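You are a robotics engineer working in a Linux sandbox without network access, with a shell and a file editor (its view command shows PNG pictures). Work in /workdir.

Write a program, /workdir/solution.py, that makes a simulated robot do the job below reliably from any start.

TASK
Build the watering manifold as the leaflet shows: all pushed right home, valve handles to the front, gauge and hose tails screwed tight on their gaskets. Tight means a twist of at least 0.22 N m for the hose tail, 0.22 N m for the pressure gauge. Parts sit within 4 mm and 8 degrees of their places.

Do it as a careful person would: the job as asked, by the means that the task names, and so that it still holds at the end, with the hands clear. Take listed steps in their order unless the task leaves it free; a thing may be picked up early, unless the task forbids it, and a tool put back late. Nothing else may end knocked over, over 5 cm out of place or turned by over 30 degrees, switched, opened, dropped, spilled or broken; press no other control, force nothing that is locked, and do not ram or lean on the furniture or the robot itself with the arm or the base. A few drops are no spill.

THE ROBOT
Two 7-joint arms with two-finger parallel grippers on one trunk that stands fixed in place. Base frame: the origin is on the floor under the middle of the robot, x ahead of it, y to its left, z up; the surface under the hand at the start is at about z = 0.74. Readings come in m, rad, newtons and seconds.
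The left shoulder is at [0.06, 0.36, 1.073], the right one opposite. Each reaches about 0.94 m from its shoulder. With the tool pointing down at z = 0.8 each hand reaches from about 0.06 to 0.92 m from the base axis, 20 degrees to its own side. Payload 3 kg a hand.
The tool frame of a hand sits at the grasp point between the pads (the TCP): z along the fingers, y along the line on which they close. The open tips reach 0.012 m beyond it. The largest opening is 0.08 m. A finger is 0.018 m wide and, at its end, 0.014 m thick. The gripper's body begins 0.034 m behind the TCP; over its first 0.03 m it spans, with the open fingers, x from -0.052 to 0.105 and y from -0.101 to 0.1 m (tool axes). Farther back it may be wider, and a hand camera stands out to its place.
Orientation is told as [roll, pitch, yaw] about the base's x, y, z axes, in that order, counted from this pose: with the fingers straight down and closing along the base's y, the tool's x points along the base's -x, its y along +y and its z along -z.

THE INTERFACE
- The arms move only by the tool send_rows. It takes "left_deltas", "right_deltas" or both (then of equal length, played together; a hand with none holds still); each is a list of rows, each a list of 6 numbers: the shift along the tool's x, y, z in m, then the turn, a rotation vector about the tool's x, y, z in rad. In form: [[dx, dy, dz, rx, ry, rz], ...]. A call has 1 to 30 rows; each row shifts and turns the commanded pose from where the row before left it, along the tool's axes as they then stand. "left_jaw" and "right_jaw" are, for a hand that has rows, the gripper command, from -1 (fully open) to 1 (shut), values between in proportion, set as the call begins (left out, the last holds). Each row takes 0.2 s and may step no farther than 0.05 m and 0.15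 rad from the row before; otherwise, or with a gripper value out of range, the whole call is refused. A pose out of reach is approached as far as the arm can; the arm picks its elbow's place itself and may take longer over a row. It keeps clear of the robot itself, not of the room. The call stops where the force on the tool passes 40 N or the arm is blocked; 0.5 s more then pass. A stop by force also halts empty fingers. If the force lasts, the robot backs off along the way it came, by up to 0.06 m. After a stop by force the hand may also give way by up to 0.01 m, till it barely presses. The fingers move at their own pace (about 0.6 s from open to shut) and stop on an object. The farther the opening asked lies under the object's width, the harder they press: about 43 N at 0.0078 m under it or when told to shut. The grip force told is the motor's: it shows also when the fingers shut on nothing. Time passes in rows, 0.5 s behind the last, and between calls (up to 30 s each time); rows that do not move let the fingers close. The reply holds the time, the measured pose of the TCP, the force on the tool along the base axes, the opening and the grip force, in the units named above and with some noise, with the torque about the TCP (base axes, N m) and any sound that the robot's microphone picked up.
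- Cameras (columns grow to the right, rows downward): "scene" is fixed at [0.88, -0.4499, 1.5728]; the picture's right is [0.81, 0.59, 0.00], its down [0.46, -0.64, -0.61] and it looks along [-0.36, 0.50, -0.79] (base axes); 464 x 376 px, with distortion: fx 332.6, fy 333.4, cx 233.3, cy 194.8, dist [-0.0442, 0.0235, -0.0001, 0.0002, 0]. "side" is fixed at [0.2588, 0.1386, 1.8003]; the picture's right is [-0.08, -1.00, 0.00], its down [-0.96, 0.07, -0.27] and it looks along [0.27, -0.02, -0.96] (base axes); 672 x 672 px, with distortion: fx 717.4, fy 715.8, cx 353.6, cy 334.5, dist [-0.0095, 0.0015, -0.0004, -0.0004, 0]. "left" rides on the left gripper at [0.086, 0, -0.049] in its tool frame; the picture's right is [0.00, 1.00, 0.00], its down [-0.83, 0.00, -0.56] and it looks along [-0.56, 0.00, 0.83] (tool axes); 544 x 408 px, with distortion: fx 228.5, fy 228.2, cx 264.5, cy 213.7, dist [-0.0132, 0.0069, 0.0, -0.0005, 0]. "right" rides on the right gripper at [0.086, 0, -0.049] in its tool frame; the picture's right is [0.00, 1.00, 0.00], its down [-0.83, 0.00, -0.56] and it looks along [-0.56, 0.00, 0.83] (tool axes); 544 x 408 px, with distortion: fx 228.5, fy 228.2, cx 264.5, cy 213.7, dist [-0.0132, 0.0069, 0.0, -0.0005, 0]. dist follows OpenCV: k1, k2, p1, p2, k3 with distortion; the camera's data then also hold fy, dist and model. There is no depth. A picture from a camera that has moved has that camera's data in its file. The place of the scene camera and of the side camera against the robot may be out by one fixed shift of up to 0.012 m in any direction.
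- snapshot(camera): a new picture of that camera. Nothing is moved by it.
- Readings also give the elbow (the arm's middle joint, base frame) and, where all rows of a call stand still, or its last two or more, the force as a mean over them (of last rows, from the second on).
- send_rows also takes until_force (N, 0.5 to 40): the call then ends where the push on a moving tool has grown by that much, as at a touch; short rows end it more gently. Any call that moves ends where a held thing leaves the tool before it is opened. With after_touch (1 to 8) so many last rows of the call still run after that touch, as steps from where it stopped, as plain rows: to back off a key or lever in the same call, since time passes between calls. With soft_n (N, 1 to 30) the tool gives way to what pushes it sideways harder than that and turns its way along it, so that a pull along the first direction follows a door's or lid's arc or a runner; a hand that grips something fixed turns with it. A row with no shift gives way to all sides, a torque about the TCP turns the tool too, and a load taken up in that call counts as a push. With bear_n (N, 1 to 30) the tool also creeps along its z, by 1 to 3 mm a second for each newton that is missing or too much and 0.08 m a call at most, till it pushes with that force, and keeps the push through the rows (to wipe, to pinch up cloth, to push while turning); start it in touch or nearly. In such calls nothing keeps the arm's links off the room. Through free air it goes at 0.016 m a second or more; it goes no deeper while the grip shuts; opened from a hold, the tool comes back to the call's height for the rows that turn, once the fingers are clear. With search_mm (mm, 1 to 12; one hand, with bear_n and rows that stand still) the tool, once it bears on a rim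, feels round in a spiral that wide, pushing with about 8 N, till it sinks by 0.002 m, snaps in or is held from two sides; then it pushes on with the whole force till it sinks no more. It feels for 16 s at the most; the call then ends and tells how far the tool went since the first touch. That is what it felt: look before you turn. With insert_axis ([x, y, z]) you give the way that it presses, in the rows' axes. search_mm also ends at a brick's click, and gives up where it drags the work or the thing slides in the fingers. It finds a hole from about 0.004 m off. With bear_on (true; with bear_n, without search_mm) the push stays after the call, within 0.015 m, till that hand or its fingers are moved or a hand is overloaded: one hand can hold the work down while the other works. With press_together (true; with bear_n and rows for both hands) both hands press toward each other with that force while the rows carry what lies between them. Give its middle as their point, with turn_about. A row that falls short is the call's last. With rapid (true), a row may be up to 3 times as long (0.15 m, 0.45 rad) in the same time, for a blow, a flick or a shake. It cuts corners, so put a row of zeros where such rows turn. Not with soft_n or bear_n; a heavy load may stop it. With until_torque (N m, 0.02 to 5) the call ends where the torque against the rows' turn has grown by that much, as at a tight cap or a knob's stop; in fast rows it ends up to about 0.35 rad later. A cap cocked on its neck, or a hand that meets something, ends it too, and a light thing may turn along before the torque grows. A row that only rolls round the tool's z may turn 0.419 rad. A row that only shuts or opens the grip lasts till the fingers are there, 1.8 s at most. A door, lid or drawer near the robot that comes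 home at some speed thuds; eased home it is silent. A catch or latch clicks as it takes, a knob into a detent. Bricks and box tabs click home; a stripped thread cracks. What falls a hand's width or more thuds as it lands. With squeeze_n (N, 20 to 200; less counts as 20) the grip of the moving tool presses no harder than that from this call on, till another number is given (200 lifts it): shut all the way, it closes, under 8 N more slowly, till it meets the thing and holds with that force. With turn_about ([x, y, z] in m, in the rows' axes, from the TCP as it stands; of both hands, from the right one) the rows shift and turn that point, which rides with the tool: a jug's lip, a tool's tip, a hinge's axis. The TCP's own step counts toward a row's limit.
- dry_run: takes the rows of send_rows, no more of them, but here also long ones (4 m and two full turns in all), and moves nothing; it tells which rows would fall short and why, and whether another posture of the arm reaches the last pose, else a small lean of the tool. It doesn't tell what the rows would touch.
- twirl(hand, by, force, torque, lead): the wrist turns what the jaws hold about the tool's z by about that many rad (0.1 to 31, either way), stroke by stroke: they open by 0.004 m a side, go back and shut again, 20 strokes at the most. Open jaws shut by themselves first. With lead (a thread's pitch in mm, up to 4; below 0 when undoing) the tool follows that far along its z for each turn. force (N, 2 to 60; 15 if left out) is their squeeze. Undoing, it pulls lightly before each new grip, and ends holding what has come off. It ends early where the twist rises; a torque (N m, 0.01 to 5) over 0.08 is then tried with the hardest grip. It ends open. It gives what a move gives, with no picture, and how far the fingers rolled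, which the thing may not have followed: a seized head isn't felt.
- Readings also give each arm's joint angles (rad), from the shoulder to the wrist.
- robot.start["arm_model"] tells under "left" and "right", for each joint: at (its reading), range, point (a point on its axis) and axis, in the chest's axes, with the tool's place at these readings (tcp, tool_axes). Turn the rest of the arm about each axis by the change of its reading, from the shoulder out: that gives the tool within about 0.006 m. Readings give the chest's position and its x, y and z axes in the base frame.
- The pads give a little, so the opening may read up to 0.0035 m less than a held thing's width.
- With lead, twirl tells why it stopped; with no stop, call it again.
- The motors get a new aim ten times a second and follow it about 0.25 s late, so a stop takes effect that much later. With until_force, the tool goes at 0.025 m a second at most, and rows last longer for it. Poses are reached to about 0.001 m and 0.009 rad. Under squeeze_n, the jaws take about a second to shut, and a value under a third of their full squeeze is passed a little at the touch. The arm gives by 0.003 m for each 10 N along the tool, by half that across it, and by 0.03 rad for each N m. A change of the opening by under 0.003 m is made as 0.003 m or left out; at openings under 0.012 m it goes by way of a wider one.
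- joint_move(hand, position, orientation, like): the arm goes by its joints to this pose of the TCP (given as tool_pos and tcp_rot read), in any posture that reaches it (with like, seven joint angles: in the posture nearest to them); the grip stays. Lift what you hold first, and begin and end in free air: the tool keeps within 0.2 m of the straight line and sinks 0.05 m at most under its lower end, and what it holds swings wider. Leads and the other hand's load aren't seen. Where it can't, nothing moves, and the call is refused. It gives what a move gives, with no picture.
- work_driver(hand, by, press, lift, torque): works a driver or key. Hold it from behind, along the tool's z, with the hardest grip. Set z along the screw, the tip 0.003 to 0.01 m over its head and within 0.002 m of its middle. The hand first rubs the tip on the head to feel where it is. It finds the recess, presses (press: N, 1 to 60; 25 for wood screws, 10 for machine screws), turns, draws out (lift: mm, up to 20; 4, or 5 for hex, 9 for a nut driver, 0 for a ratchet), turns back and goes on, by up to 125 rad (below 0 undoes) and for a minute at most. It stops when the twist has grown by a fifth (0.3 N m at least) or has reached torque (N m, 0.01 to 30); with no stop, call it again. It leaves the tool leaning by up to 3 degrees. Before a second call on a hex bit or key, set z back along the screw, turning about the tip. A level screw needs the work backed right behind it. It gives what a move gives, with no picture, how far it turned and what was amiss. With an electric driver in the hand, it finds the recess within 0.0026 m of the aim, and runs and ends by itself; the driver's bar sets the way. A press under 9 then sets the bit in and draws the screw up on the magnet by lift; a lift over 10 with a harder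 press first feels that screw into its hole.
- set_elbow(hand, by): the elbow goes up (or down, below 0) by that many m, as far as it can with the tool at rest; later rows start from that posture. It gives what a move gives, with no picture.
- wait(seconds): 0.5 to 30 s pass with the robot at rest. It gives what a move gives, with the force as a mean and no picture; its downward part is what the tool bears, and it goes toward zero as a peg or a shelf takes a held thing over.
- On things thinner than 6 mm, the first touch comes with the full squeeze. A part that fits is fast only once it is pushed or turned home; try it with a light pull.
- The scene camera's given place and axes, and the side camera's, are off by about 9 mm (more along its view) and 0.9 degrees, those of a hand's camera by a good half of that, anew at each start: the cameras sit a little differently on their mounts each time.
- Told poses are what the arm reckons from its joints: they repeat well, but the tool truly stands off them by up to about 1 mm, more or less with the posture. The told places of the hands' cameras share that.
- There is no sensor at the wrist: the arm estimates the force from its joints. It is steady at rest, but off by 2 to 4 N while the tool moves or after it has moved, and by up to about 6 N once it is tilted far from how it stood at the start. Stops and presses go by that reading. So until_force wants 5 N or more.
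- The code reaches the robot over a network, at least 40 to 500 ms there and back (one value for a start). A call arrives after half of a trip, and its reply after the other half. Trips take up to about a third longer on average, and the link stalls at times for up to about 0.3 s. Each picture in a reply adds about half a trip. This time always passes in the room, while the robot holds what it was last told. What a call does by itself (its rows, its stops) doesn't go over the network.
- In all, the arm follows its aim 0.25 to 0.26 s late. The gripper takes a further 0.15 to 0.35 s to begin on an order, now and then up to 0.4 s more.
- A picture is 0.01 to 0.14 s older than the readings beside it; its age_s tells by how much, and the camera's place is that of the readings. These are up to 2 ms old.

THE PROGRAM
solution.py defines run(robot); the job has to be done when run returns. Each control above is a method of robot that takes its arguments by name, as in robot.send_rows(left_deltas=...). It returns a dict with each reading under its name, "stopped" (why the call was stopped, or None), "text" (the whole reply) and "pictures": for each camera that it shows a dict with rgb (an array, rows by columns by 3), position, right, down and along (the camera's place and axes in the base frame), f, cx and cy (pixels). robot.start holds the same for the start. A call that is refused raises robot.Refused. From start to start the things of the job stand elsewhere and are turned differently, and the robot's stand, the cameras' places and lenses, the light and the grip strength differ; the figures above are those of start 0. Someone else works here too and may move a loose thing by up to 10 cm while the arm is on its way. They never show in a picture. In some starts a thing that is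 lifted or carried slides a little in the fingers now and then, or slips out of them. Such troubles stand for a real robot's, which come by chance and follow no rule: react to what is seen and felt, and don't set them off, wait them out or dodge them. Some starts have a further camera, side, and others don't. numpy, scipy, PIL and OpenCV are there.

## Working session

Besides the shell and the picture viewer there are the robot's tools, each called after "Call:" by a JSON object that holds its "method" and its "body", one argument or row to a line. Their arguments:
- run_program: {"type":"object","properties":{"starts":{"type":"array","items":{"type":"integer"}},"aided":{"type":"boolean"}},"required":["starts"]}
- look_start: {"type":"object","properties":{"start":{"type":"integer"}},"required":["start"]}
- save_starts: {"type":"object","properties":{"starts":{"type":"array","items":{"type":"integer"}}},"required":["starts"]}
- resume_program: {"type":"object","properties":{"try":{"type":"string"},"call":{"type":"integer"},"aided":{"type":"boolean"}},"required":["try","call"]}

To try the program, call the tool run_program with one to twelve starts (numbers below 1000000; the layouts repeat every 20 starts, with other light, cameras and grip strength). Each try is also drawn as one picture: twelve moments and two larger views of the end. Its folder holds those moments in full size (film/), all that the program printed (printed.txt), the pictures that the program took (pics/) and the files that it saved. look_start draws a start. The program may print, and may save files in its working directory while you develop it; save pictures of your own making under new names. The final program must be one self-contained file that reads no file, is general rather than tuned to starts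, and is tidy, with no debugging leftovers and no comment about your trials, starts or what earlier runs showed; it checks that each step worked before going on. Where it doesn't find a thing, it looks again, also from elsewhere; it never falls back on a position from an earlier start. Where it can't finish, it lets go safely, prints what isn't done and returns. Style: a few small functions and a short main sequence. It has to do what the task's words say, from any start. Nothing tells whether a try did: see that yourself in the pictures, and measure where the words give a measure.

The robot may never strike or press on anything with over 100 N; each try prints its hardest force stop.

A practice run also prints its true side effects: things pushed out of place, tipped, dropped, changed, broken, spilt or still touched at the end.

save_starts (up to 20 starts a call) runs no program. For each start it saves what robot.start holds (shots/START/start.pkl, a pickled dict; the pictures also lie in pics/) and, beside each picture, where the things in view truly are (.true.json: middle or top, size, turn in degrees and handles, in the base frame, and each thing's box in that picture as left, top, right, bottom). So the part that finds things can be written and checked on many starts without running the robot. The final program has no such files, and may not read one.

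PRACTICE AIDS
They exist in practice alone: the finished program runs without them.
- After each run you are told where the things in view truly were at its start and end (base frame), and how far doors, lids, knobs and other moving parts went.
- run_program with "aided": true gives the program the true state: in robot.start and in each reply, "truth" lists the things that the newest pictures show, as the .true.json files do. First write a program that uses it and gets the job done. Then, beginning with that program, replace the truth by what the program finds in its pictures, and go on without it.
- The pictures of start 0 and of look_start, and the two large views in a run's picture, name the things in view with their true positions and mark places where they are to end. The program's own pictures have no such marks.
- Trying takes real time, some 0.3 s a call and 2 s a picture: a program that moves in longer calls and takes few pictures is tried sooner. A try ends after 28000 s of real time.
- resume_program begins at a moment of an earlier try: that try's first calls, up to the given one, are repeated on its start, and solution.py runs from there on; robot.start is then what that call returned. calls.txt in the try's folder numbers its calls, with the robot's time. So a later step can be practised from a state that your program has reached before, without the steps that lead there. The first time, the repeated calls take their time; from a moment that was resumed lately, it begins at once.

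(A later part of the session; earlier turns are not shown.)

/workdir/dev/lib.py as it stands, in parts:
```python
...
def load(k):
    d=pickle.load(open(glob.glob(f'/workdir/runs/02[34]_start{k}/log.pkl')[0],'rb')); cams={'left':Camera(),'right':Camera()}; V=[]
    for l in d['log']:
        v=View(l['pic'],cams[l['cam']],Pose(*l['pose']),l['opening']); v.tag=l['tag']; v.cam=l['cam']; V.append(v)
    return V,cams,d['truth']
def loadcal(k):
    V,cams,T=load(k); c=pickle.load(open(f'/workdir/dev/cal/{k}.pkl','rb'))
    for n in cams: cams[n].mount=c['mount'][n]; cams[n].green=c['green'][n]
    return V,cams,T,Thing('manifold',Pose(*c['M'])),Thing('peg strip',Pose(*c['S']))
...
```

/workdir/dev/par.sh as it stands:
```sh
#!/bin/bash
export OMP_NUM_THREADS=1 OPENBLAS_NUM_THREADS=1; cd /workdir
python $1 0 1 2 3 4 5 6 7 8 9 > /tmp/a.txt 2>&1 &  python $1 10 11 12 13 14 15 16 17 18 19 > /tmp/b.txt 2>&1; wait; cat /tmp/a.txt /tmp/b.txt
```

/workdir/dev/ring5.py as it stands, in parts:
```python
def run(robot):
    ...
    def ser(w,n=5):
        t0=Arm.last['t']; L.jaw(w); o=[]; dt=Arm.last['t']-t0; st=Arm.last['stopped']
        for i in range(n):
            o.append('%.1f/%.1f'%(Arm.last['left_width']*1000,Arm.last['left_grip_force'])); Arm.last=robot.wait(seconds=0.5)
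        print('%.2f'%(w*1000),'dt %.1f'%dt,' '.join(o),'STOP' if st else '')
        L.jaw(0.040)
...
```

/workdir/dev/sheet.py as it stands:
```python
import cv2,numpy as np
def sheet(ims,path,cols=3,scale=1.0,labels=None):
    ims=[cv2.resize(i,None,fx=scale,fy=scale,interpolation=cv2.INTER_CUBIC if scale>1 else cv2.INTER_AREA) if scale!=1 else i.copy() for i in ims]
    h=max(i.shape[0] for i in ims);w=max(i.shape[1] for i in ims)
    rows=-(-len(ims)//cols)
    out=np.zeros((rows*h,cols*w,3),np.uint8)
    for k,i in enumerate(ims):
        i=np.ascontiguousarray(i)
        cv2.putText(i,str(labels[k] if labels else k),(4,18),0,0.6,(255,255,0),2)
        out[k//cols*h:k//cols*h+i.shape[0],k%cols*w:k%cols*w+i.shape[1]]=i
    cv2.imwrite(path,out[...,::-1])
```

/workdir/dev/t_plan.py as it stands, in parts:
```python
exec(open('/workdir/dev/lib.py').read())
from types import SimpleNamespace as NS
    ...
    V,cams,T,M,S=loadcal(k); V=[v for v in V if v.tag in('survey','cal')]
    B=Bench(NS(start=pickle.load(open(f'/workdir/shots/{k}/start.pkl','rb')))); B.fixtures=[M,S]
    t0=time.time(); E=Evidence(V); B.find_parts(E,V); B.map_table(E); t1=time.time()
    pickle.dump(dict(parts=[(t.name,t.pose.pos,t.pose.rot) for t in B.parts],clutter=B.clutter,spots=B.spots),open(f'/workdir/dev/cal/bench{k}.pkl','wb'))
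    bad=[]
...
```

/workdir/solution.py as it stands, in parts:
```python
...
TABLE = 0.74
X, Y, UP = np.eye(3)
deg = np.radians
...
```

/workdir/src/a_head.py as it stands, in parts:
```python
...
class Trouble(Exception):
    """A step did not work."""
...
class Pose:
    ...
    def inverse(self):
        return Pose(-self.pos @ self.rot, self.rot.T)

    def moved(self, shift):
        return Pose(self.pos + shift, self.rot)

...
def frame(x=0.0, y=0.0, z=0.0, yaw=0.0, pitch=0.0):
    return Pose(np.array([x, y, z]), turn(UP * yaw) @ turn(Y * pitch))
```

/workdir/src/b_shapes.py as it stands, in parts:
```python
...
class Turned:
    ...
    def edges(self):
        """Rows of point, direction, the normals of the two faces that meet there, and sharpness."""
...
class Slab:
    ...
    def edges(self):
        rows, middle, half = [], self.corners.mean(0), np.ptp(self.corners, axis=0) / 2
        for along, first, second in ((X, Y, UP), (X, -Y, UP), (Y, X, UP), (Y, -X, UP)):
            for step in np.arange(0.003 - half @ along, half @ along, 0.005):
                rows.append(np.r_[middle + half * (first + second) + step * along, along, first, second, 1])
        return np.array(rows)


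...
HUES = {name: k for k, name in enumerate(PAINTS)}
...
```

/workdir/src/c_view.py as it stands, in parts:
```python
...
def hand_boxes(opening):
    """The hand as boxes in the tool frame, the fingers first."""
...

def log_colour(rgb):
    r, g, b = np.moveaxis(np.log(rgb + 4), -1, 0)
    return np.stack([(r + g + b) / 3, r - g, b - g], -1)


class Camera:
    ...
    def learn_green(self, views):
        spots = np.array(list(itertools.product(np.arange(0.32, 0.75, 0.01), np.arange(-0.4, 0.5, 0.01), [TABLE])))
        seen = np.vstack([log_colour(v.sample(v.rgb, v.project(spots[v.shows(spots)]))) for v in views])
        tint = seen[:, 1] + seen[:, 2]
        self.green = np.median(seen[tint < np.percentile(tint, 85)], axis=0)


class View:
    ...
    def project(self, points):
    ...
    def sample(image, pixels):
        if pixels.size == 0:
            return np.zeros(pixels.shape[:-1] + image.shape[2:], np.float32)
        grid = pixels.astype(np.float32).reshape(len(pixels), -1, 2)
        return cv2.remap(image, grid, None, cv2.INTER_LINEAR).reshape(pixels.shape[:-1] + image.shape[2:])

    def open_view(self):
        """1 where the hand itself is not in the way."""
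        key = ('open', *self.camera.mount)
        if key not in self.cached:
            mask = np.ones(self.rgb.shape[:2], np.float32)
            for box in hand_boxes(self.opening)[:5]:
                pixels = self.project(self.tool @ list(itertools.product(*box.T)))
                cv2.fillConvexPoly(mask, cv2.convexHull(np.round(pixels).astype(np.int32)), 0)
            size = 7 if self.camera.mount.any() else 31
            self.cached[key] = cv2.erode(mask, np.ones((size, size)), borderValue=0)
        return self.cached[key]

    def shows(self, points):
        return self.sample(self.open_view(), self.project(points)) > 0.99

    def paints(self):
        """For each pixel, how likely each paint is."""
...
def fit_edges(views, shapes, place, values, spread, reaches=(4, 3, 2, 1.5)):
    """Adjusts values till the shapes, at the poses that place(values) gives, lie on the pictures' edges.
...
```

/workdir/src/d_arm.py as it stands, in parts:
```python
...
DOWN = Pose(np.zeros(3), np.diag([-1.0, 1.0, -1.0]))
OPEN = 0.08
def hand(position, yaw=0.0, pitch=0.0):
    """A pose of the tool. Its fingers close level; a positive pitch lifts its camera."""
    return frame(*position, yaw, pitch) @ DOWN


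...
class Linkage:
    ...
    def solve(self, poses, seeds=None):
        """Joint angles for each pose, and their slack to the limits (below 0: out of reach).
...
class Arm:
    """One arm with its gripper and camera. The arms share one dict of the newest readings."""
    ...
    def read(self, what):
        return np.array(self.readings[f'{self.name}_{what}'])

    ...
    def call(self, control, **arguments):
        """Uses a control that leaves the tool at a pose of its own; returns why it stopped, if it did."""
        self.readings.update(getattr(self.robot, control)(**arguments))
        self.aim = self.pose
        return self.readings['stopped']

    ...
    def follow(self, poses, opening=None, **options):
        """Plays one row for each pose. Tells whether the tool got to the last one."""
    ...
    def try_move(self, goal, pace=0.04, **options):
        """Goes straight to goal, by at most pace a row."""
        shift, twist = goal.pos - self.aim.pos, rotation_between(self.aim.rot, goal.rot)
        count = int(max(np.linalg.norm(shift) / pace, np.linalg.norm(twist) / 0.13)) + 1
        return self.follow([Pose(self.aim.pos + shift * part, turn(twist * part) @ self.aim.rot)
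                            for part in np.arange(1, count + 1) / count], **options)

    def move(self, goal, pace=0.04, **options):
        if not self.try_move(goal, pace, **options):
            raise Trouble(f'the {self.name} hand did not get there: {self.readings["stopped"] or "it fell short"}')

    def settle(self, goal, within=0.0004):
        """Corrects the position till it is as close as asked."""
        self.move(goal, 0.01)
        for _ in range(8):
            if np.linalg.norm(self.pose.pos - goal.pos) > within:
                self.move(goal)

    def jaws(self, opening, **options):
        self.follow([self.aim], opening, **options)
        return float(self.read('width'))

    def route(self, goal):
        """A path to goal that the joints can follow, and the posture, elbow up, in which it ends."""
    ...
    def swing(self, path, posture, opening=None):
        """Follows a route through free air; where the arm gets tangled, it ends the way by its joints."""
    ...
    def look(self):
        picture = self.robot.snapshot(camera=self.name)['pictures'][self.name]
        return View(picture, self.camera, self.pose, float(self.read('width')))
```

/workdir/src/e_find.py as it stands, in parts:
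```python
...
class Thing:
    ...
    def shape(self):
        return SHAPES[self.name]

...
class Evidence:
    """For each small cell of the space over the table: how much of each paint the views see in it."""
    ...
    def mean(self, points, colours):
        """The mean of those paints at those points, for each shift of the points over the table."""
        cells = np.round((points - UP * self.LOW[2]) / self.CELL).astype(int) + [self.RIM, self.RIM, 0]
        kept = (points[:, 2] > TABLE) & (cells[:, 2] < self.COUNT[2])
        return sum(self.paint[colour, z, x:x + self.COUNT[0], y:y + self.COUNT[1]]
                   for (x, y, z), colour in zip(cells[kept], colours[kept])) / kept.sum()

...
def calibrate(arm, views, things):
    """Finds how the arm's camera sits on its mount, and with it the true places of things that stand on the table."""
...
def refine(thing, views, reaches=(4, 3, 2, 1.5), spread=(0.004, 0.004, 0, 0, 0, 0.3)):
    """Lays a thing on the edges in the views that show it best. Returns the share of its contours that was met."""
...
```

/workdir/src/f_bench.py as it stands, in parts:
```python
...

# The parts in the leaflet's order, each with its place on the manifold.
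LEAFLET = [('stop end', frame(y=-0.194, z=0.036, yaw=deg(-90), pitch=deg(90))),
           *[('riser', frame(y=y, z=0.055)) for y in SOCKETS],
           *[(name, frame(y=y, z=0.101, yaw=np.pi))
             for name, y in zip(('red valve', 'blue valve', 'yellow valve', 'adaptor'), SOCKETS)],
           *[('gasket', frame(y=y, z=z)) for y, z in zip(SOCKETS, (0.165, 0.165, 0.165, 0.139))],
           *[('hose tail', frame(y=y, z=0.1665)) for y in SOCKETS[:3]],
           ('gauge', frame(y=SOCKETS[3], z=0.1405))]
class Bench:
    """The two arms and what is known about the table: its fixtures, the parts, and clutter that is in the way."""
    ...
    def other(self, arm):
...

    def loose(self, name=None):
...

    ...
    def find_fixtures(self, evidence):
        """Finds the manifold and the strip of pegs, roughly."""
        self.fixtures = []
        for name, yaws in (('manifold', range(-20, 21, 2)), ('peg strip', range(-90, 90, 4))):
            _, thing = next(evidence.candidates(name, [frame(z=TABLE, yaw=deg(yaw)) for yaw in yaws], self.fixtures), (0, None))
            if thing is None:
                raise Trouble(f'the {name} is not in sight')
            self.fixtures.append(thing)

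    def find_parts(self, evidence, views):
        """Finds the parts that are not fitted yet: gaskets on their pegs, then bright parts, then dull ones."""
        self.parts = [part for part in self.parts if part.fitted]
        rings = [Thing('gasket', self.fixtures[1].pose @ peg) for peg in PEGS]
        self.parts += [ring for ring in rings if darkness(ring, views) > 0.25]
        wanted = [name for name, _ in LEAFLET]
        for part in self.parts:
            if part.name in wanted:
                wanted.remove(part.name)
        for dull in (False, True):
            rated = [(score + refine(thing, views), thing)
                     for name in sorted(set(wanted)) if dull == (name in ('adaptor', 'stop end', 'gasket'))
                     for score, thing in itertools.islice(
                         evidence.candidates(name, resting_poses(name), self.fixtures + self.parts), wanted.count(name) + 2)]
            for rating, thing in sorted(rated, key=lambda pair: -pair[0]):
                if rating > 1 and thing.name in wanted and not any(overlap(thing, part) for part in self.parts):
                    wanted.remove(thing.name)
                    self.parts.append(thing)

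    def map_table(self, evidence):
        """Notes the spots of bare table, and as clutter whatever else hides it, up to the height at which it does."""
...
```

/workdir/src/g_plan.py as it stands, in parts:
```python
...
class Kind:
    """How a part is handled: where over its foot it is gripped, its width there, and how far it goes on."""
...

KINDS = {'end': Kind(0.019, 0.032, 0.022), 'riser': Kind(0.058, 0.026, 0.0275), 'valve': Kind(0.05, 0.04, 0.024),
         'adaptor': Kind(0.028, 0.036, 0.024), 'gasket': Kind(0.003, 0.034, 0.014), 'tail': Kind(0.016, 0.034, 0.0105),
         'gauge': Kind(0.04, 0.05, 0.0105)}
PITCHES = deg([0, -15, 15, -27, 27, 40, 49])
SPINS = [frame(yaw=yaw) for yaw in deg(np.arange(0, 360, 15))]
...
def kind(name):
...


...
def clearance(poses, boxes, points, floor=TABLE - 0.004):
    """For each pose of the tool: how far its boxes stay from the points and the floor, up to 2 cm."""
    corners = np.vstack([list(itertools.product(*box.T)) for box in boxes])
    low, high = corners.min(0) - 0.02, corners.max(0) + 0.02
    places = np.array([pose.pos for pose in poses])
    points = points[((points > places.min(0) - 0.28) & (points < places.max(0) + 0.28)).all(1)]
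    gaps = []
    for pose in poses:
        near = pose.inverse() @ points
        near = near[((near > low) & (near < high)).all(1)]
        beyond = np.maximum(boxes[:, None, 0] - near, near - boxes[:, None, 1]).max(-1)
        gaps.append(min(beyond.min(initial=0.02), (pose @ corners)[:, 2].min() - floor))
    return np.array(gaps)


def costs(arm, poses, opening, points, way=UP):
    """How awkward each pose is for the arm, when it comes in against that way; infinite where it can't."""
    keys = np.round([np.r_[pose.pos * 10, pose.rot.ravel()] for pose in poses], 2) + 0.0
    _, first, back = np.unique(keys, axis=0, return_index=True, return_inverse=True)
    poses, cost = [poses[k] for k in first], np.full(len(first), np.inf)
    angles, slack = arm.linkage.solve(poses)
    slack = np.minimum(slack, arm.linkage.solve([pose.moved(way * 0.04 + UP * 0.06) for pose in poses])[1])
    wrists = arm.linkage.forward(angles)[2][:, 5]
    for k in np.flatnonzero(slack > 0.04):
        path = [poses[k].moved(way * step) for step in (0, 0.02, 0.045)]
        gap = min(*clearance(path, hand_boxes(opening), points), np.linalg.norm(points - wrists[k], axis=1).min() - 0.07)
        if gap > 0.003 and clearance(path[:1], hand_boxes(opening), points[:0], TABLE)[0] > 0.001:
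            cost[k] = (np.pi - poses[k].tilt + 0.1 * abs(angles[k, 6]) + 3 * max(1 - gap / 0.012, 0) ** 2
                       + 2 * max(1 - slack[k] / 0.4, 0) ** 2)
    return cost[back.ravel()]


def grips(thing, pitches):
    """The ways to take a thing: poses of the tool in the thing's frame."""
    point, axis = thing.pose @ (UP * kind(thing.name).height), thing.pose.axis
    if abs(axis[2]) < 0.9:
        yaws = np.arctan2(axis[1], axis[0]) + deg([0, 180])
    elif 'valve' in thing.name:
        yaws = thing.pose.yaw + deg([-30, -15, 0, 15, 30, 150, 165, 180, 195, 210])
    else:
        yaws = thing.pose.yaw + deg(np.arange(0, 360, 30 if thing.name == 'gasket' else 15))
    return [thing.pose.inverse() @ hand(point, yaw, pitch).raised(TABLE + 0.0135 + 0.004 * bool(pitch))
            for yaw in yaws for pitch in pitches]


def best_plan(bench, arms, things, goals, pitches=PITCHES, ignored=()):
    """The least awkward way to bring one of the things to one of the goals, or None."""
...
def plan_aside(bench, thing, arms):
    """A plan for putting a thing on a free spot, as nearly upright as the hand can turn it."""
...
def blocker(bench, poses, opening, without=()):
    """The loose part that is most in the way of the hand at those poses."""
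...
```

```bash
cd /workdir; sed -i 's/darkness(ring, views) > 0.25/darkness(ring, views) > 0.4/' src/f_bench.py
cat > src/h_look.py <<'E'
# ---------------------------------------------------------------- getting about and looking

# Where the left hand looks from (x, y, yaw, pitch); the right one mirrors it.
OUTLOOKS = ((0.4, 0.42, 0, 0.35), (0.62, 0.4, 0, 0.55), (0.72, 0.26, -1.3, 0.55), (0.62, 0.1, 0, 0.55), (0.4, 0.14, 0, 0.35))
CAMERA_AT, CAMERA_ALONG = np.array([0.086, 0, -0.049]), np.array([-0.56, 0, 0.83])
NEAR, FAR = (4, 3, 2, 1.5), (16, 12, 8, 5, 3, 2, 1.5)  # how far, in pixels, edges are sought in each round of a fit


def cross(bench, arm, goal, opening=None):
    """Takes the hand up, across and down to goal, no higher than it takes to stay clear of everything."""
    path, posture = arm.route(goal)
    reach = 0.06 if arm.load else 0.012
    boxes = np.vstack([hand_boxes(OPEN), [[(-reach, -0.06, -0.034), (reach, 0.06, reach)]]])
    points = bench.points(without=[arm.load])
    for level in np.arange(0.84, 1.1, 0.02):
        raised = [pose.raised(level) for pose in path]
        if clearance(raised, boxes, points, TABLE + 0.07).min() > 0.015:
            break
    if level > arm.aim.pos[2]:
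        arm.move(raised[0])
    arm.swing(raised, posture, opening)
    if level > goal.pos[2]:
        arm.move(goal)


def park(bench, arm):
    goal = hand([0.33, 0.56 * arm.side, 1.08])
    if np.linalg.norm(arm.aim.pos - goal.pos) > 0.02:
        cross(bench, arm, goal)


def travel(bench, arm, goal, opening=None):
    park(bench, bench.other(arm))
    cross(bench, arm, goal, opening)


def look_from(bench, arm, choices):
    """For each list of poses, a view from the first one that is in easy reach and clear."""
    views = []
    for poses in choices:
        good = (arm.linkage.solve(poses)[1] > 0.15) & (clearance(poses, hand_boxes(OPEN), bench.points()) > 0.015)
        if good.any():
            travel(bench, arm, poses[good.argmax()], OPEN)
            views.append(arm.look())
    return views


def aimed(point, yaw, pitch, distance):
    """The pose of the tool in which its camera looks at a point."""
    tool = hand([0, 0, 0], yaw, pitch)
    return tool.moved(point - tool @ (CAMERA_AT + distance * CAMERA_ALONG))


def learn_camera(bench, arm):
    """Looks at the manifold and the strip from several sides to learn how the camera sits. Returns the views."""
    middle, views = bench.fixtures[1].pose.pos + [0.04, 0, 0.02], []
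    for further in (0, 0.03, 0.06):
        views += look_from(bench, arm, [
            [aimed(middle + Y * aside * arm.side, yaw * less * arm.side, pitch, 0.21 + further)
             for aside in (0, 0.05, 0.1, 0.15) for less in (1, 0.8)]
            for yaw, pitch in ((1, 0), (0, 0), (0, 0.6), (-1.3, 0.15), (-2.6, 0.3))])
        if calibrate(arm, views, bench.fixtures) > 0.55:
            return views
        arm.camera.mount = np.zeros(6)
        bench.find_fixtures(Evidence(views))
    raise Trouble(f'the {arm.name} camera does not show the manifold as it should be')


def survey(bench):
    """Looks over the whole table, each time from somewhat other places, and takes stock."""
    views, shift = [], (0, 0.4, -0.4)[bench.surveys % 3]
    bench.surveys += 1
    for arm in bench.arms:
        own = look_from(bench, arm, [[hand([x, y * arm.side, 1.01], (yaw + more) * arm.side, pitch) for more in (shift, 0)]
                                     for x, y, yaw, pitch in OUTLOOKS])
        arm.camera.learn_green(own)
        views += own
    evidence = Evidence(views)
    if not all(arm.camera.mount.any() for arm in bench.arms):
        bench.find_fixtures(evidence)
        bench.map_table(evidence)
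        for arm in reversed(bench.arms):
            views += learn_camera(bench, arm)
        evidence = Evidence(views)
    bench.find_parts(evidence, views)
    bench.map_table(evidence)


def check_unmoved(bench, view):
    """Makes sure that the view shows no bare table where a loose part is thought to be."""
    for part in bench.loose():
        points = part.pose @ part.shape.inside
        points = points[view.shows(points) & (np.linalg.norm(points - view.pose.pos, axis=1) < 0.3)]
        if len(points) > 40 and view.sample(view.paints(), view.project(points))[:, HUES['table']].mean() > 0.5:
            raise Trouble(f'the {part.name} is not where it was')


def locate(thing, views, spread):
    """Lays a thing on its edges in the views, seeking further off if they are not where they were expected."""
    expected = thing.pose
    for reaches in (NEAR, FAR):
        if refine(thing, views, reaches, spread) > 0.35:
            return
        thing.pose = expected
    raise Trouble(f'the {thing.name} is not seen where it should be')


def grip_seen(view, thing, grip):
    """The grip on a held thing as the view shows it: it may have slid or turned between the fingers."""
    def held(values):
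        x, z, pitch, spin = values
        return frame(x, 0, z, pitch=pitch) @ grip.inverse() @ frame(yaw=spin)

    spread = np.array([0.002, 0.002, 0.05, 0.1 * ('valve' in thing.name)])
    for reaches, wider in ((NEAR, 1), (FAR, 4)):
        values, met = fit_edges([view], [thing.shape], lambda values: [view.tool @ held(values)], np.zeros(4),
                                spread * wider, reaches)
        if met > 0.35:
            return held(values).inverse()
    raise Trouble(f'the {thing.name} is not seen in the fingers')
E
cat > src/i_work.py <<'E'
# ---------------------------------------------------------------- handling the parts

ON_TABLE = (0.004, 0.004, 0, 0, 0, 0.3)  # how far off a part's pose may be, by shift and turn
ON_MANIFOLD = (0.0015, 0.0015, 0.0005, 0.03, 0.03, 0.15)


def take(bench, plan):
    """Goes to a part, looks at it from close by and grips it."""
    arm, thing, width = plan.arm, plan.thing, kind(plan.thing.name).width
    travel(bench, arm, (thing.pose @ plan.grip).moved(UP * 0.06), width + PLAY)
    view = arm.look()
    check_unmoved(bench, view)
    locate(thing, [view], ON_TABLE)
    arm.move((thing.pose @ plan.grip).moved(UP * 0.045))
    arm.move(thing.pose @ plan.grip, 0.005, until_force=10)
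    if thing.name == 'gasket':
        pinch(arm, thing.pose @ plan.grip)
    elif not -0.005 < arm.jaws(0) - width < 0.004:
        raise Trouble(f'the fingers did not close on the {thing.name}')
    arm.load, plan.grip = thing, thing.pose.inverse() @ arm.pose
    arm.move(arm.aim.moved(UP * 0.02), 0.005)


def pinch(arm, pose):
    """Holds a rubber ring so lightly that it stays round. The jaws close in steps; a turn makes up for that."""
    def force(width, yaw):
        arm.move(pose @ frame(yaw=yaw), opening=0.04)
        arm.jaws(width)
        return arm.read('grip_force')

    arm.settle(pose)
    for width in np.arange(0.0346, 0.031, -0.0004):
        touch = force(width, 0)
        if touch > 0.7:
            break
    if not 0.7 < touch < 2.3 and not any(0.7 < force(width + wider, yaw) < 2.3
                                         for wider in (0.0004, 0) for yaw in deg(np.arange(2, 16, 2))):
        raise Trouble('the gasket could not be held lightly')


def let_go(arm):
    """Opens the fingers and lifts them off the part."""
    arm.jaws(kind(arm.load.name).width + PLAY)
    arm.load = None
    arm.move(arm.aim.moved(UP * 0.05), 0.01)


def put_down(bench, plan):
    """Sets the held part on the table."""
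    arm, thing = plan.arm, plan.thing
    travel(bench, arm, (plan.goal @ plan.grip).moved(UP * 0.03))
    arm.try_move(plan.goal @ plan.grip, 0.005, until_force=8)
    let_go(arm)
    thing.pose = frame(*plan.goal.pos[:2], TABLE, plan.goal.yaw)


def shift_aside(bench, thing):
    plan = plan_aside(bench, thing, bench.arms)
    take(bench, plan)
    put_down(bench, plan)


def arrange(bench, name, home, arms, pitches=PITCHES):
    """A plan for bringing such a part home. What prevents that is moved first: a neighbour, or the part itself."""
    goals = [home] if 'valve' in name else [home @ spin for spin in SPINS]
    for _ in range(4):
        things = bench.loose(name)
        if not things:
            raise Trouble(f'no {name} is in sight')
        usable = [thing for thing in things if len(pitches) > 1 or thing.pose.tilt < 0.3]
        plan = best_plan(bench, arms, usable, goals, pitches)
        if plan:
            return plan
        plan = best_plan(bench, arms, usable, goals, pitches, ignored=bench.loose())
        if plan:
            poses = [plan.thing.pose @ plan.grip] + [(plan.goal @ plan.grip).moved(home.axis * out) for out in (0, 0.045)]
            things = [blocker(bench, poses, kind(name).width + PLAY, without=[plan.thing])]
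        shift_aside(bench, things[0])
    raise Trouble(f'there is no way to bring the {name} to its place')


def present(bench, plan, stem=None):
    """Holds the part just before its place. Returns the pose that the tool has when the part is home."""
    arm, depth, way = plan.arm, kind(plan.thing.name).depth, plan.goal.axis
    travel(bench, arm, (plan.goal @ plan.grip).moved(way * (depth + 0.02)))
    view = arm.look()
    plan.grip = grip_seen(view, plan.thing, plan.grip)
    if stem:
        locate(stem, [view], ON_MANIFOLD)
        top = stem.pose @ (UP * stem.shape.edges[:, 2].max())
        plan.goal = plan.goal.moved((top - plan.goal.pos) * [1, 1, 0])
    seat = plan.goal @ plan.grip
    arm.settle(seat.moved(way * (depth + 0.003)))
    return seat


def feel_in(arm, seat, way, force):
    """Slides the part on till it is 2 mm from its seat or meets the rim; there it feels for the opening."""
    arm.try_move(seat.moved(way * 0.002), 0.004, until_force=7)
    if (arm.pose.pos - seat.pos) @ way > kind(arm.load.name).depth - 0.0015:
        arm.follow([arm.aim] * 2, bear_n=force, search_mm=5, insert_axis=(-way @ arm.aim.rot).tolist())


def confirm(arm, thing, home):
    """Looks whether the part sits in its place, and if so counts it as fitted."""
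    thing.pose = home
    locate(thing, [arm.look()], ON_MANIFOLD)
    if np.linalg.norm(thing.pose.pos - home.pos) > 0.004:
        raise Trouble(f'the {thing.name} is not in its place')
    thing.fitted = True


def push_on(bench, name, home, stem):
    """Fits a part that is pushed home."""
    plan = arrange(bench, name, home, bench.arms)
    arm, way = plan.arm, home.axis
    take(bench, plan)
    for _ in range(3):
        seat = present(bench, plan)
        feel_in(arm, seat, way, 20)
        arm.try_move(arm.aim.moved(-way * 0.025), 0.002, until_force=25)
        if (arm.pose.pos - seat.pos) @ way < 0.002:
            let_go(arm)
            return confirm(arm, plan.thing, plan.goal)
        arm.move(arm.aim.moved(way * 0.04), 0.005)
    raise Trouble(f'the {name} does not go home')


def lay_gasket(bench, name, home, stem):
    """Drops a gasket over the spigot and strokes it down with the fingertips."""
    plan = arrange(bench, name, home, bench.arms, PITCHES[:1])
    arm = plan.arm
    take(bench, plan)
    seat = present(bench, plan, stem)
    arm.try_move(seat.moved(UP * 0.009), 0.002)
    let_go(arm)
    confirm(arm, plan.thing, plan.goal)


def hold_path(bench, arm, stem, tool, ignored=()):
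    """The way on which an arm, camera down, comes to hold a valve by its handle or the adaptor by its foot.

    It stays under the other hand, which twirls at the pose tool. None if there is no such way.
    """
    front = bench.fixtures[0].pose.yaw
    if 'valve' in stem.name:
        point, back, yaws = frame(*stem.pose.pos, front) @ (-0.0355, 0, 0.0175), 0.0085, (0, 10, -10)
    else:
        point, back, yaws = stem.pose @ (0, 0, 0.011), 0.0, (15, 30, 45, 60, 90)
    twirling = [tool @ (np.hypot(*np.abs(box[:, :2]).max(0)) * part * spin.rot[0] + UP * box[1, 2])
                for box in hand_boxes(0.05) for part in (0.6, 0.8, 1) for spin in SPINS]
    points, paths = np.vstack([bench.points(without=ignored), twirling]), []
    for yaw, pitch in itertools.product(yaws, (-62, -66, -58, -70, -75)):
        hold = hand(point, front + deg(yaw), deg(pitch))
        path = [hold.moved(-hold.axis * (back + out)) for out in (0.11, 0.07, 0.035, 0)]
        paths.append((clearance(path, hand_boxes(holding_width(stem)), points).min(), path))
    for gap, path in sorted(paths, key=lambda pair: -min(pair[0], 0.005)):
        path = [hand(path[0].pos + [-0.02, 0.15 * arm.side, 0.06], front, deg(-30))] + path
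        if gap > 0.002 and arm.reaches(path):
            return path
    return None


def holding_width(stem):
    return 0.036 if 'valve' in stem.name else 0.046


def screw_on(bench, name, home, stem):
    """Fits a part with a nut: one hand twirls it tight while the other keeps the stem from turning along."""
    tool = home @ hand(UP * (kind(name).height + 0.002))
    for arm in bench.arms:
        park(bench, arm)
    twirlers = [bench.other(arm) for arm in bench.arms if hold_path(bench, arm, stem, tool)]
    if not twirlers:
        raise Trouble(f'no hand can hold the {stem.name}')
    plan = arrange(bench, name, home, twirlers, PITCHES[:1])
    arm, holder = plan.arm, bench.other(plan.arm)
    take(bench, plan)
    feel_in(arm, present(bench, plan, stem), UP, 8)
    path = hold_path(bench, holder, stem, tool, [plan.thing])
    if not path:
        raise Trouble(f'the {holder.name} hand cannot get at the {stem.name}')
    for pose, pace in zip(path, (0.04, 0.03, 0.02, 0.01, 0.01)):
        holder.move(pose, pace, opening=holding_width(stem))
    holder.jaws(0)
    for _ in range(6):
        stopped = arm.call('twirl', hand=arm.name, by=9.5, force=20, torque=0.3, lead=1.8)
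        if stopped:
            break
    holder.jaws(holding_width(stem))
    for pose in reversed(path[:-1]):
        holder.move(pose, 0.02)
    let_go(arm)
    if 'rose to the torque' not in (stopped or ''):
        raise Trouble(f'the {name} did not get tight')
    confirm(arm, plan.thing, plan.goal)
E
cat > src/j_main.py <<'E'
# ---------------------------------------------------------------- the job

def recover(bench):
    """Empties and lifts both hands, and looks the table over again."""
    for arm in bench.arms:
        arm.load = None
        arm.jaws(min(arm.read('width') + PLAY, OPEN))
        arm.try_move(arm.aim.raised(1.0))
    survey(bench)


def fit(bench, name, place):
    """Fits one part, with further attempts if one fails."""
    home = bench.fixtures[0].pose @ place
    stems = [part for part in bench.parts if part.fitted and part.name.split()[-1] in ('valve', 'adaptor')]
    stem = min(stems, key=lambda part: np.linalg.norm(part.pose.pos - home.pos), default=None)
    work = {'gasket': lay_gasket, 'hose tail': screw_on, 'gauge': screw_on}.get(name, push_on)
    for attempt in range(3):
        try:
            return work(bench, name, home, stem)
        except Trouble as trouble:
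            print(f'{name}: {trouble}')
            recover(bench)
    raise Trouble(f'the {name} could not be fitted')


def run(robot):
    bench = Bench(robot)
    try:
        survey(bench)
        for name, place in LEAFLET:
            fit(bench, name, place)
    except Trouble as trouble:
        print(f'not done: {trouble}')
    for arm in bench.arms:
        park(bench, arm)
E
cat > dev/t_plan2.py <<'E'
exec(open('/workdir/dev/lib.py').read())
from types import SimpleNamespace as NS
def loadbench(k):
    c=pickle.load(open(f'/workdir/dev/cal/{k}.pkl','rb')); d=pickle.load(open(f'/workdir/dev/cal/bench{k}.pkl','rb'))
    B=Bench(NS(start=pickle.load(open(f'/workdir/shots/{k}/start.pkl','rb')))); B.fixtures=[Thing('manifold',Pose(*c['M'])),Thing('peg strip',Pose(*c['S']))]
    B.parts=[Thing(n,Pose(p,r)) for n,p,r in d['parts']]; B.clutter=d['clutter']; B.spots=d['spots']; return B
def desc(p): 
    a=p.thing.pose@p.grip; b=p.goal@p.grip
    return '%s%.1f(%d/%d)'%(p.arm.name[0],p.cost,180-np.degrees(a.tilt),180-np.degrees(b.tilt))
def shift_aside(bench,thing):
    global s
    p=plan_aside(bench,thing,bench.arms); s+=' ASIDE[%s %s t%d %s]'%(thing.name,desc(p),np.degrees(p.goal.tilt),p.goal.pos[:2].round(2)); thing.pose=frame(*p.goal.pos[:2],TABLE,p.goal.yaw)
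Arm.reaches=lambda s,p:True
for k in map(int,sys.argv[1:]):
    B=loadbench(k); s='%2d'%k; t0=time.time()
    try:
        for name,place in LEAFLET:
            home=B.fixtures[0].pose@place
            if name in('hose tail','gauge'):
                stem=min([p for p in B.parts if p.fitted and p.name.split()[-1] in('valve','adaptor')],key=lambda p:np.linalg.norm(p.pose.pos-home.pos))
                h=hold_path(B,B.arms[0],stem,home@hand(UP*(kind(name).height+0.002)))
                s+=' H(%d,%d)'%(np.degrees((h[-1]@DOWN).yaw),180-np.degrees(h[-1].tilt)) if h else ' NOHOLD'
            p=arrange(B,name,home,B.arms,PITCHES[:1] if name in('gasket','hose tail','gauge') else PITCHES)
            s+=' '+name[:2]+':'+desc(p); p.thing.pose=p.goal; p.thing.fitted=True
    except Trouble as e: s+=' TROUBLE '+str(e)
    print(s.replace('(0/0)',''),'%.0fs'%(time.time()-t0),flush=True)
E
dev/par.sh dev/t_plan2.py
```

```text
 0 ASIDE[gauge l0.5 t0 [ 0.42 -0.25]] st:r2.6(27/63) ri:l0.5 ri:l0.5 ri:l0.6 ri:l1.1(15/15) re:l0.6 bl:l0.8 ye:r0.7 ad:r0.5 TROUBLE the gasket cannot be shifted 13s
 1 ASIDE[gauge r0.5 t0 [ 0.5  -0.22]] st:r2.6(27/63) ri:l0.5 ri:l0.6 ri:r0.5 ri:l0.6 re:l0.7 bl:l0.9 ye:l1.1 ad:r0.5 TROUBLE the gasket cannot be shifted 10s
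 2 ASIDE[stop end r1.1(15/15) t0 [0.34 0.04]] ASIDE[gauge r0.6 t0 [0.37 0.14]] st:r2.5(27/63) ri:l0.5 ri:l0.5 ri:r0.5 ri:l0.6 re:l0.9 bl:l0.9 ye:r0.7 ad:r0.5 TROUBLE the gasket cannot be shifted 16s
 3 ASIDE[gauge r0.6 t0 [ 0.48 -0.25]] st:r2.5(27/63) ri:l0.5 ri:l0.5 ri:r0.5 ri:r0.7 re:l0.7 bl:l0.8 ye:r0.7 ad:l0.5 TROUBLE the gasket cannot be shifted 11s
 4 ASIDE[stop end l1.1 t0 [ 0.43 -0.28]] st:r2.6(27/63) ri:l0.5 ri:r0.5 ri:l0.5 ri:r0.6 re:l1.6 bl:l0.9 ye:r0.7 ad:l0.5 TROUBLE the gasket cannot be shifted 11s
 5 st:r2.6(27/63) ri:l0.5 ri:l0.5 ri:r0.5 ri:r0.6 re:l0.7 bl:l0.9 ye:r0.7 ad:l0.5 TROUBLE the gasket cannot be shifted 10s
 6 ASIDE[adaptor r1.4(27/27) t0 [ 0.37 -0.33]] ASIDE[gauge r0.6 t0 [0.37 0.3 ]] st:r2.4(27/63) ri:r0.5 ri:l0.5 ri:r0.5 ri:l0.5 re:l0.7 bl:l0.8 ye:l0.8 ad:l0.4 TROUBLE the gasket cannot be shifted 13s
 7 ASIDE[stop end r0.5 t0 [0.34 0.05]] ASIDE[hose tail r1.2 t0 [0.32 0.17]] ASIDE[adaptor r0.5 t0 [ 0.48 -0.25]] st:r3.9(27/63) ri:r0.5 ri:l0.5 ri:l0.5 ri:l0.5 re:l0.7 bl:r1.0 ye:l0.9 ad:l0.4 TROUBLE the gasket cannot be shifted 20s
 8 ASIDE[gauge r0.5 t0 [ 0.46 -0.23]] st:r3.5(27/63) ri:l0.5 ri:l0.5 ri:r0.5 ri:l1.1 re:l0.8 bl:l0.8 ye:l1.5(15/15) ad:r0.5 TROUBLE the gasket cannot be shifted 12s
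 9 ASIDE[stop end r0.7 t0 [0.43 0.04]] ASIDE[gauge r0.9 t0 [ 0.42 -0.26]] st:r2.5(27/62) ri:l0.5 ri:r0.5 ri:r0.6 ri:l1.3(15/15) re:l0.7 bl:l0.8 ye:l0.8 ad:r0.5 TROUBLE the gasket cannot be shifted 13s
10 ASIDE[adaptor l1.0(15/15) t0 [ 0.35 -0.31]] ASIDE[gauge r0.5 t0 [0.34 0.17]] st:r2.4(27/63) ri:l0.5 ri:r0.5 ri:l0.5 ri:l0.5 re:l0.6 bl:l0.8 ye:l0.8 ad:l0.4 TROUBLE the gasket cannot be shifted 15s
11 st:r4.0(27/63) ri:l0.5 ri:l0.5 ri:l0.5 ri:l1.1(15/14) re:l0.6 bl:l0.9 ye:r0.7 ad:l0.5 TROUBLE the gasket cannot be shifted 10s
12 ASIDE[gauge r1.1 t0 [ 0.42 -0.31]] st:r3.7(27/63) ri:l0.5 ri:r0.5 ri:r0.5 ri:l0.6 re:l0.7 bl:l0.8 ye:r0.8 ad:r0.5 TROUBLE the gasket cannot be shifted 10s
13 ASIDE[gauge l0.7 t0 [ 0.37 -0.31]] st:r2.9(27/63) ri:r0.5 ri:r0.5 ri:l0.5 ri:r0.5 re:l0.8 bl:l0.9 ye:l0.8 ad:r0.5 TROUBLE the gasket cannot be shifted 11s
14 ASIDE[gauge l0.9 t0 [ 0.32 -0.34]] st:r3.0(26/63) ri:l0.5 ri:l0.5 ri:r0.5 ri:l0.6 re:l0.6 bl:r0.8 ye:l0.8 ad:l0.6 TROUBLE the gasket cannot be shifted 14s
15 ASIDE[adaptor l0.5 t0 [ 0.38 -0.28]] st:r3.4(27/62) ri:l0.5 ri:r0.5 ri:l0.6 ri:r0.5 re:l0.8 bl:l0.8 ye:r0.7 ad:l0.4 TROUBLE the gasket cannot be shifted 13s
16 ASIDE[adaptor l0.4 t0 [ 0.45 -0.26]] st:r2.6(26/63) ri:l0.5 ri:l0.5 ri:r0.5 ri:l0.6 re:l0.7 bl:l0.9 ye:l0.8 ad:l0.5 TROUBLE the gasket cannot be shifted 13s
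17 ASIDE[gauge r0.5 t0 [ 0.48 -0.25]] st:r3.7(27/63) ri:l0.5 ri:r0.5 ri:r0.5 ri:l0.6 re:l0.7 bl:l0.8 ye:l0.8 TROUBLE the adaptor cannot be shifted 20s
18 ASIDE[gauge l1.1(15/15) t0 [ 0.32 -0.33]] st:r2.8(27/63) ri:r0.5 ri:l0.5 ri:r0.5 ri:l0.6 re:l0.7 bl:l0.8 ye:r0.7 ad:r0.5 TROUBLE the gasket cannot be shifted 13s
19 ASIDE[gauge l0.5 t0 [ 0.35 -0.18]] ASIDE[adaptor l0.5 t0 [ 0.51 -0.17]] ASIDE[adaptor l0.4 t0 [ 0.45 -0.26]] st:r2.4(27/63) ri:l0.5 ri:l0.5 ri:r0.5 ri:l0.6 re:l0.7 bl:r0.9 ye:l1.0 ad:l0.4 TROUBLE the gasket cannot be shifted 19s
```

```bash
cd /workdir; python - <<'E'
s=open('src/g_plan.py').read()
s=s.replace("'end': Kind(0.019,","'end': Kind(0.022,").replace("'gasket': Kind(0.003,","'gasket': Kind(0.004,")
s=s.replace("[0, -15, 15, -27, 27, 40, 49]","[0, -15, 15, -27, 27, 42, 55]").replace("gap > 0.003 and","gap > 0.002 and")
s=s.replace('''    return [thing.pose.inverse() @ hand(point, yaw, pitch).raised(TABLE + 0.0135 + 0.004 * bool(pitch))
            for yaw in yaws for pitch in pitches]
''','''    lowest = [TABLE + 0.002 - (hand([0, 0, 0], 0, pitch) @ corners(hand_boxes(OPEN)))[:, 2].min() for pitch in pitches]
    return [thing.pose.inverse() @ hand(point, yaw, pitch).raised(level) for yaw in yaws
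            for pitch, level in zip(pitches, lowest)]
''')
s=s.replace('''    corners = np.vstack([list(itertools.product(*box.T)) for box in boxes])
    low, high = corners.min(0) - 0.02, corners.max(0) + 0.02
''','''    tips = corners(boxes)
    low, high = tips.min(0) - 0.02, tips.max(0) + 0.02
''').replace("(pose @ corners)[:, 2]","(pose @ tips)[:, 2]")
open('src/g_plan.py','w').write(s)
s=open('src/c_view.py').read()
s=s.replace('''def log_colour(rgb):''','''def corners(boxes):
    return np.array([corner for box in boxes for corner in itertools.product(*box.T)])


def log_colour(rgb):''').replace("self.tool @ list(itertools.product(*box.T))","self.tool @ corners([box])")
open('src/c_view.py','w').write(s)
E
dev/par.sh dev/t_plan2.py; python - <<'E'
import sys; sys.argv=['x']
exec(open('/workdir/dev/t_plan2.py').read())
B=loadbench(17); print(B.fixtures[0].pose.pos)
for p in B.parts: print(p.name,B.fixtures[0].pose.inverse()@p.pose.pos)
E
```

```text
 0 ASIDE[hose tail l0.8 t0 [ 0.37 -0.17]] st:r2.9(54/37) ri:l0.5 ri:l0.5 ri:l0.6 ri:l1.1(15/15) re:l0.6 bl:l0.8 ye:r0.7 ad:r0.5 ga:l2.5 ga:r2.5 ga:r2.5 ga:l2.2 H(0,65) ho:l1.0 H(0,65) ho:l1.1 H(0,65) ho:r1.2 NOHOLD ga:r0.5 15s
 1 ASIDE[gauge r0.5 t0 [ 0.5  -0.22]] st:r2.3(54/37) ri:l0.5 ri:l0.6 ri:r0.5 ri:l0.6 re:l0.7 bl:l0.9 ye:l1.1 ad:r0.5 ga:l2.5 ga:l2.5 ga:r2.5 ga:l2.2 H(0,65) ho:l1.1 H(0,65) TROUBLE the hose tail cannot be shifted 22s
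 2 ASIDE[stop end r1.0 t0 [0.34 0.04]] ASIDE[gauge r0.6 t0 [0.37 0.14]] st:r2.4(55/37) ri:l0.5 ri:l0.5 ri:r0.5 ri:l0.6 re:l0.9 bl:l0.9 ye:r0.7 ad:r0.5 ga:r2.5 ga:r2.5 ga:r2.6 ga:l2.2 H(0,65) ho:l1.1 H(0,65) ho:l1.1 H(0,65) ASIDE[hose tail l2.8(55/31) t25 [ 0.32 -0.32]] ho:l1.0 NOHOLD ga:r0.5 17s
 3 ASIDE[gauge r0.6 t0 [ 0.48 -0.25]] st:r2.4(27/63) ri:l0.5 ri:l0.5 ri:r0.5 ri:r0.7 re:l0.7 bl:l0.8 ye:r0.7 ad:l0.5 ga:l2.5 ga:r2.5 ga:r2.6 ga:l2.6 H(0,65) ho:l1.1 H(0,65) ho:r1.1 H(0,65) ho:l1.1 NOHOLD ga:r0.5 12s
 4 ASIDE[stop end l1.1 t0 [ 0.43 -0.28]] st:r2.3(54/37) ri:l0.5 ri:r0.5 ri:l0.5 ri:r0.6 re:l1.6 bl:l0.9 ye:r0.7 ad:l0.5 ga:l2.5 ga:l2.6 ga:r2.6 TROUBLE the gasket cannot be shifted 15s
 5 st:r2.5(27/63) ri:l0.5 ri:l0.5 ri:r0.5 ri:r0.6 re:l0.7 bl:l0.9 ye:r0.7 ad:l0.5 ga:r2.5 ga:r2.5 ga:r2.5 ga:l2.1 H(0,65) ho:l1.1 H(0,65) ho:l1.1 H(0,65) ASIDE[hose tail l3.2(42/33) t36 [ 0.27 -0.25]] ho:l1.1 NOHOLD ga:l0.5 14s
 6 ASIDE[adaptor r1.4(27/27) t0 [ 0.37 -0.33]] ASIDE[gauge r0.6 t0 [0.37 0.3 ]] st:r2.3(27/63) ri:r0.5 ri:l0.5 ri:r0.5 ri:l0.5 re:l0.7 bl:l0.8 ye:l0.8 ad:l0.4 ga:r2.5 ga:r2.5 ga:r2.5 ga:l2.1 H(0,65) ho:l1.1 H(0,65) ho:l1.1 H(0,65) ASIDE[hose tail l2.6(55/31) t25 [ 0.38 -0.24]] ho:l1.1 NOHOLD ga:r0.5 18s
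 7 ASIDE[stop end r0.5 t0 [0.34 0.05]] ASIDE[yellow valve r0.7 t0 [0.32 0.18]] ASIDE[yellow valve r0.6 t0 [0.45 0.25]] ASIDE[adaptor r0.5 t0 [0.35 0.17]] TROUBLE there is no way to bring the stop end to its place 14s
 8 ASIDE[gauge r0.5 t0 [ 0.46 -0.23]] st:r2.4(54/37) ri:l0.5 ri:l0.5 ri:r0.5 ri:l1.1 re:l0.8 bl:l0.8 ye:l1.5(15/15) ad:r0.5 ga:l2.5 ga:r2.6 ga:r2.5 ga:r2.2 H(0,65) ASIDE[hose tail r2.3(27/27) t0 [ 0.27 -0.15]] ho:l1.1 H(0,65) ASIDE[hose tail l2.8(54/31) t25 [ 0.27 -0.15]] ho:l1.2 H(0,65) ASIDE[hose tail l2.4(27/48) t36 [ 0.37 -0.08]] ho:l1.1 NOHOLD ga:r0.5 30s
 9 ASIDE[stop end r0.7 t0 [0.43 0.04]] ASIDE[gauge r0.9 t0 [ 0.42 -0.26]] st:r2.4(54/37) ri:l0.5 ri:r0.5 ri:r0.6 ri:l1.3(15/15) re:l0.7 bl:l0.8 ye:l0.8 ad:r0.5 ga:l2.5 ga:r2.5 ga:r2.5 ga:r2.2 H(0,65) ho:l1.0 H(0,65) ho:l1.1 H(0,65) ho:r1.1 NOHOLD ga:r0.9 15s
10 ASIDE[adaptor l1.0(15/15) t0 [ 0.35 -0.31]] ASIDE[gauge r0.5 t0 [0.34 0.17]] st:r2.3(27/63) ri:l0.5 ri:r0.5 ri:l0.5 ri:l0.5 re:l0.6 bl:l0.8 ye:l0.8 ad:l0.4 ga:r2.5 ga:r2.5 ga:r2.5 ga:l2.2 H(0,65) ho:l1.1 H(0,65) ho:l1.1 H(0,65) ho:r1.2 NOHOLD ga:r0.5 16s
11 st:r2.4(55/37) ri:l0.5 ri:l0.5 ri:l0.5 ri:l1.1(15/14) re:l0.6 bl:l0.9 ye:r0.7 ad:l0.5 ga:l2.5 ga:r2.5 ga:r2.5 ga:l2.1 H(0,65) ho:l1.1 H(0,65) TROUBLE the hose tail cannot be shifted 21s
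12 ASIDE[gauge r1.1 t0 [ 0.42 -0.31]] st:r2.4(54/37) ri:l0.5 ri:r0.5 ri:r0.5 ri:l0.6 re:l0.7 bl:l0.8 ye:r0.8 ad:r0.5 ga:l2.5 ga:r2.5 ga:r2.5 ga:r2.2 H(0,65) ho:l1.0 H(0,65) ho:l1.1 H(0,65) ASIDE[hose tail l4.3(41/33) t36 [0.43 0.02]] ho:l1.1 NOHOLD ga:r1.1 15s
13 ASIDE[gauge l0.7 t0 [ 0.37 -0.31]] st:r2.3(54/37) ri:r0.5 ri:r0.5 ri:l0.5 ri:r0.5 re:l0.8 bl:l0.9 ye:l0.8 ad:r0.5 ga:r2.5 ga:r2.5 ga:r2.5 ga:l2.1 H(0,65) ho:r1.1 H(0,65) ho:l1.1 H(0,65) ASIDE[hose tail l3.3(41/33) t36 [ 0.32 -0.13]] ho:l1.1 NOHOLD ga:l0.5 17s
14 ASIDE[gauge l0.9 t0 [ 0.32 -0.34]] st:r2.6(55/37) ri:l0.5 ri:l0.5 ri:r0.5 ri:l0.6 re:l0.6 bl:r0.8 ye:l0.8 ad:l0.6 ga:r2.5 ga:r2.5 ga:r2.5 ga:l2.2 H(0,65) ho:l1.1 H(0,65) ho:r1.1 H(0,65) ho:l1.1 NOHOLD ga:l0.5 15s
15 ASIDE[adaptor l0.5 t0 [ 0.38 -0.28]] st:r3.0(27/62) ri:l0.5 ri:r0.5 ri:l0.6 ri:r0.5 re:l0.8 bl:l0.8 ye:r0.7 ad:l0.4 ga:r2.6 ga:r2.6 ga:r2.6 ga:r2.2 H(0,65) ho:l1.1 H(0,65) ho:l1.1 H(0,65) ASIDE[hose tail l2.8(55/31) t25 [ 0.27 -0.15]] ho:l1.0 NOHOLD ga:r0.6 18s
16 ASIDE[gauge r0.5 t0 [ 0.38 -0.09]] TROUBLE the hose tail cannot be shifted 18s
17 st:r2.6(55/37) ri:l0.5 ri:r0.5 ri:r0.5 ri:l0.6 re:l0.7 bl:l0.8 ye:l0.8 TROUBLE the adaptor cannot be shifted 16s
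18 st:r2.5(55/35) ri:r0.5 ri:l0.5 ri:r0.5 ri:l0.6 re:l0.7 bl:l0.8 ye:r0.7 ad:r0.5 ga:r2.5 ga:r2.5 ga:r2.5 ga:l2.2 H(0,65) ho:l1.1 H(0,65) ho:r1.1 H(0,65) ASIDE[hose tail r2.9(54/31) t25 [ 0.34 -0.29]] ho:l1.1 NOHOLD ga:r0.5 13s
19 ASIDE[gauge l0.5 t0 [ 0.35 -0.18]] ASIDE[adaptor l0.5 t0 [ 0.51 -0.17]] ASIDE[adaptor l0.4 t0 [ 0.45 -0.26]] st:r2.3(27/63) ri:l0.5 ri:l0.5 ri:r0.5 ri:l0.6 re:l0.7 bl:r0.9 ye:l1.0 ad:l0.4 ga:l2.5 ga:r2.6 ga:r2.6 ga:l2.2 H(0,65) ho:l1.2 H(0,65) ho:r1.1 H(0,65) ASIDE[hose tail l2.8(54/31) t25 [ 0.27 -0.08]] ho:l1.1 NOHOLD ga:l0.5 25s
[0.5684 0.0503 0.74  ]
gasket [-0.1016  0.0959  0.0207]
gasket [-0.1106  0.0315  0.0207]
gasket [-0.1196 -0.0329  0.0207]
gasket [-0.1287 -0.0972  0.0207]
riser [-0.1943  0.2899  0.    ]
hose tail [-0.2428 -0.1036  0.    ]
hose tail [-0.2372 -0.198   0.    ]
riser [-0.0761  0.3938  0.    ]
riser [ 0.0607 -0.0913  0.    ]
blue valve [0.0873 0.3529 0.    ]
red valve [0.1089 0.2125 0.    ]
yellow valve [-0.0485  0.2814  0.    ]
riser [0.0183 0.2335 0.    ]
hose tail [-0.1983 -0.0108  0.0225]
gauge [ 0.0816 -0.2584  0.    ]
adaptor [ 0.1143 -0.0025  0.    ]
stop end [-0.1275 -0.1941  0.    ]
```

```bash
cd /workdir; cat > /tmp/t.py <<'E'
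exec(open('/workdir/dev/lib.py').read())
V,cams,T,M,S=loadcal(17)
print([t for t in T if 'leaf' in t['name']])
ims=[v.picture['rgb'] for v in V if v.tag=='survey'][1:3]+[v.picture['rgb'] for v in V if v.tag=='cal'][:2]
ims+=[cv2.resize(cv2.imread('/workdir/shots/17/pics/000_scene.png')[...,::-1],(504,408))]
sheet(ims,'/workdir/v/a.png',3,1)
E
python /tmp/t.py; ls shots/17/pics
```

```text
[]
000_left.json
000_left.png
000_left.true.json
000_right.json
000_right.png
000_right.true.json
000_scene.json
000_scene.png
000_scene.true.json
000_side.json
000_side.png
000_side.true.json
```

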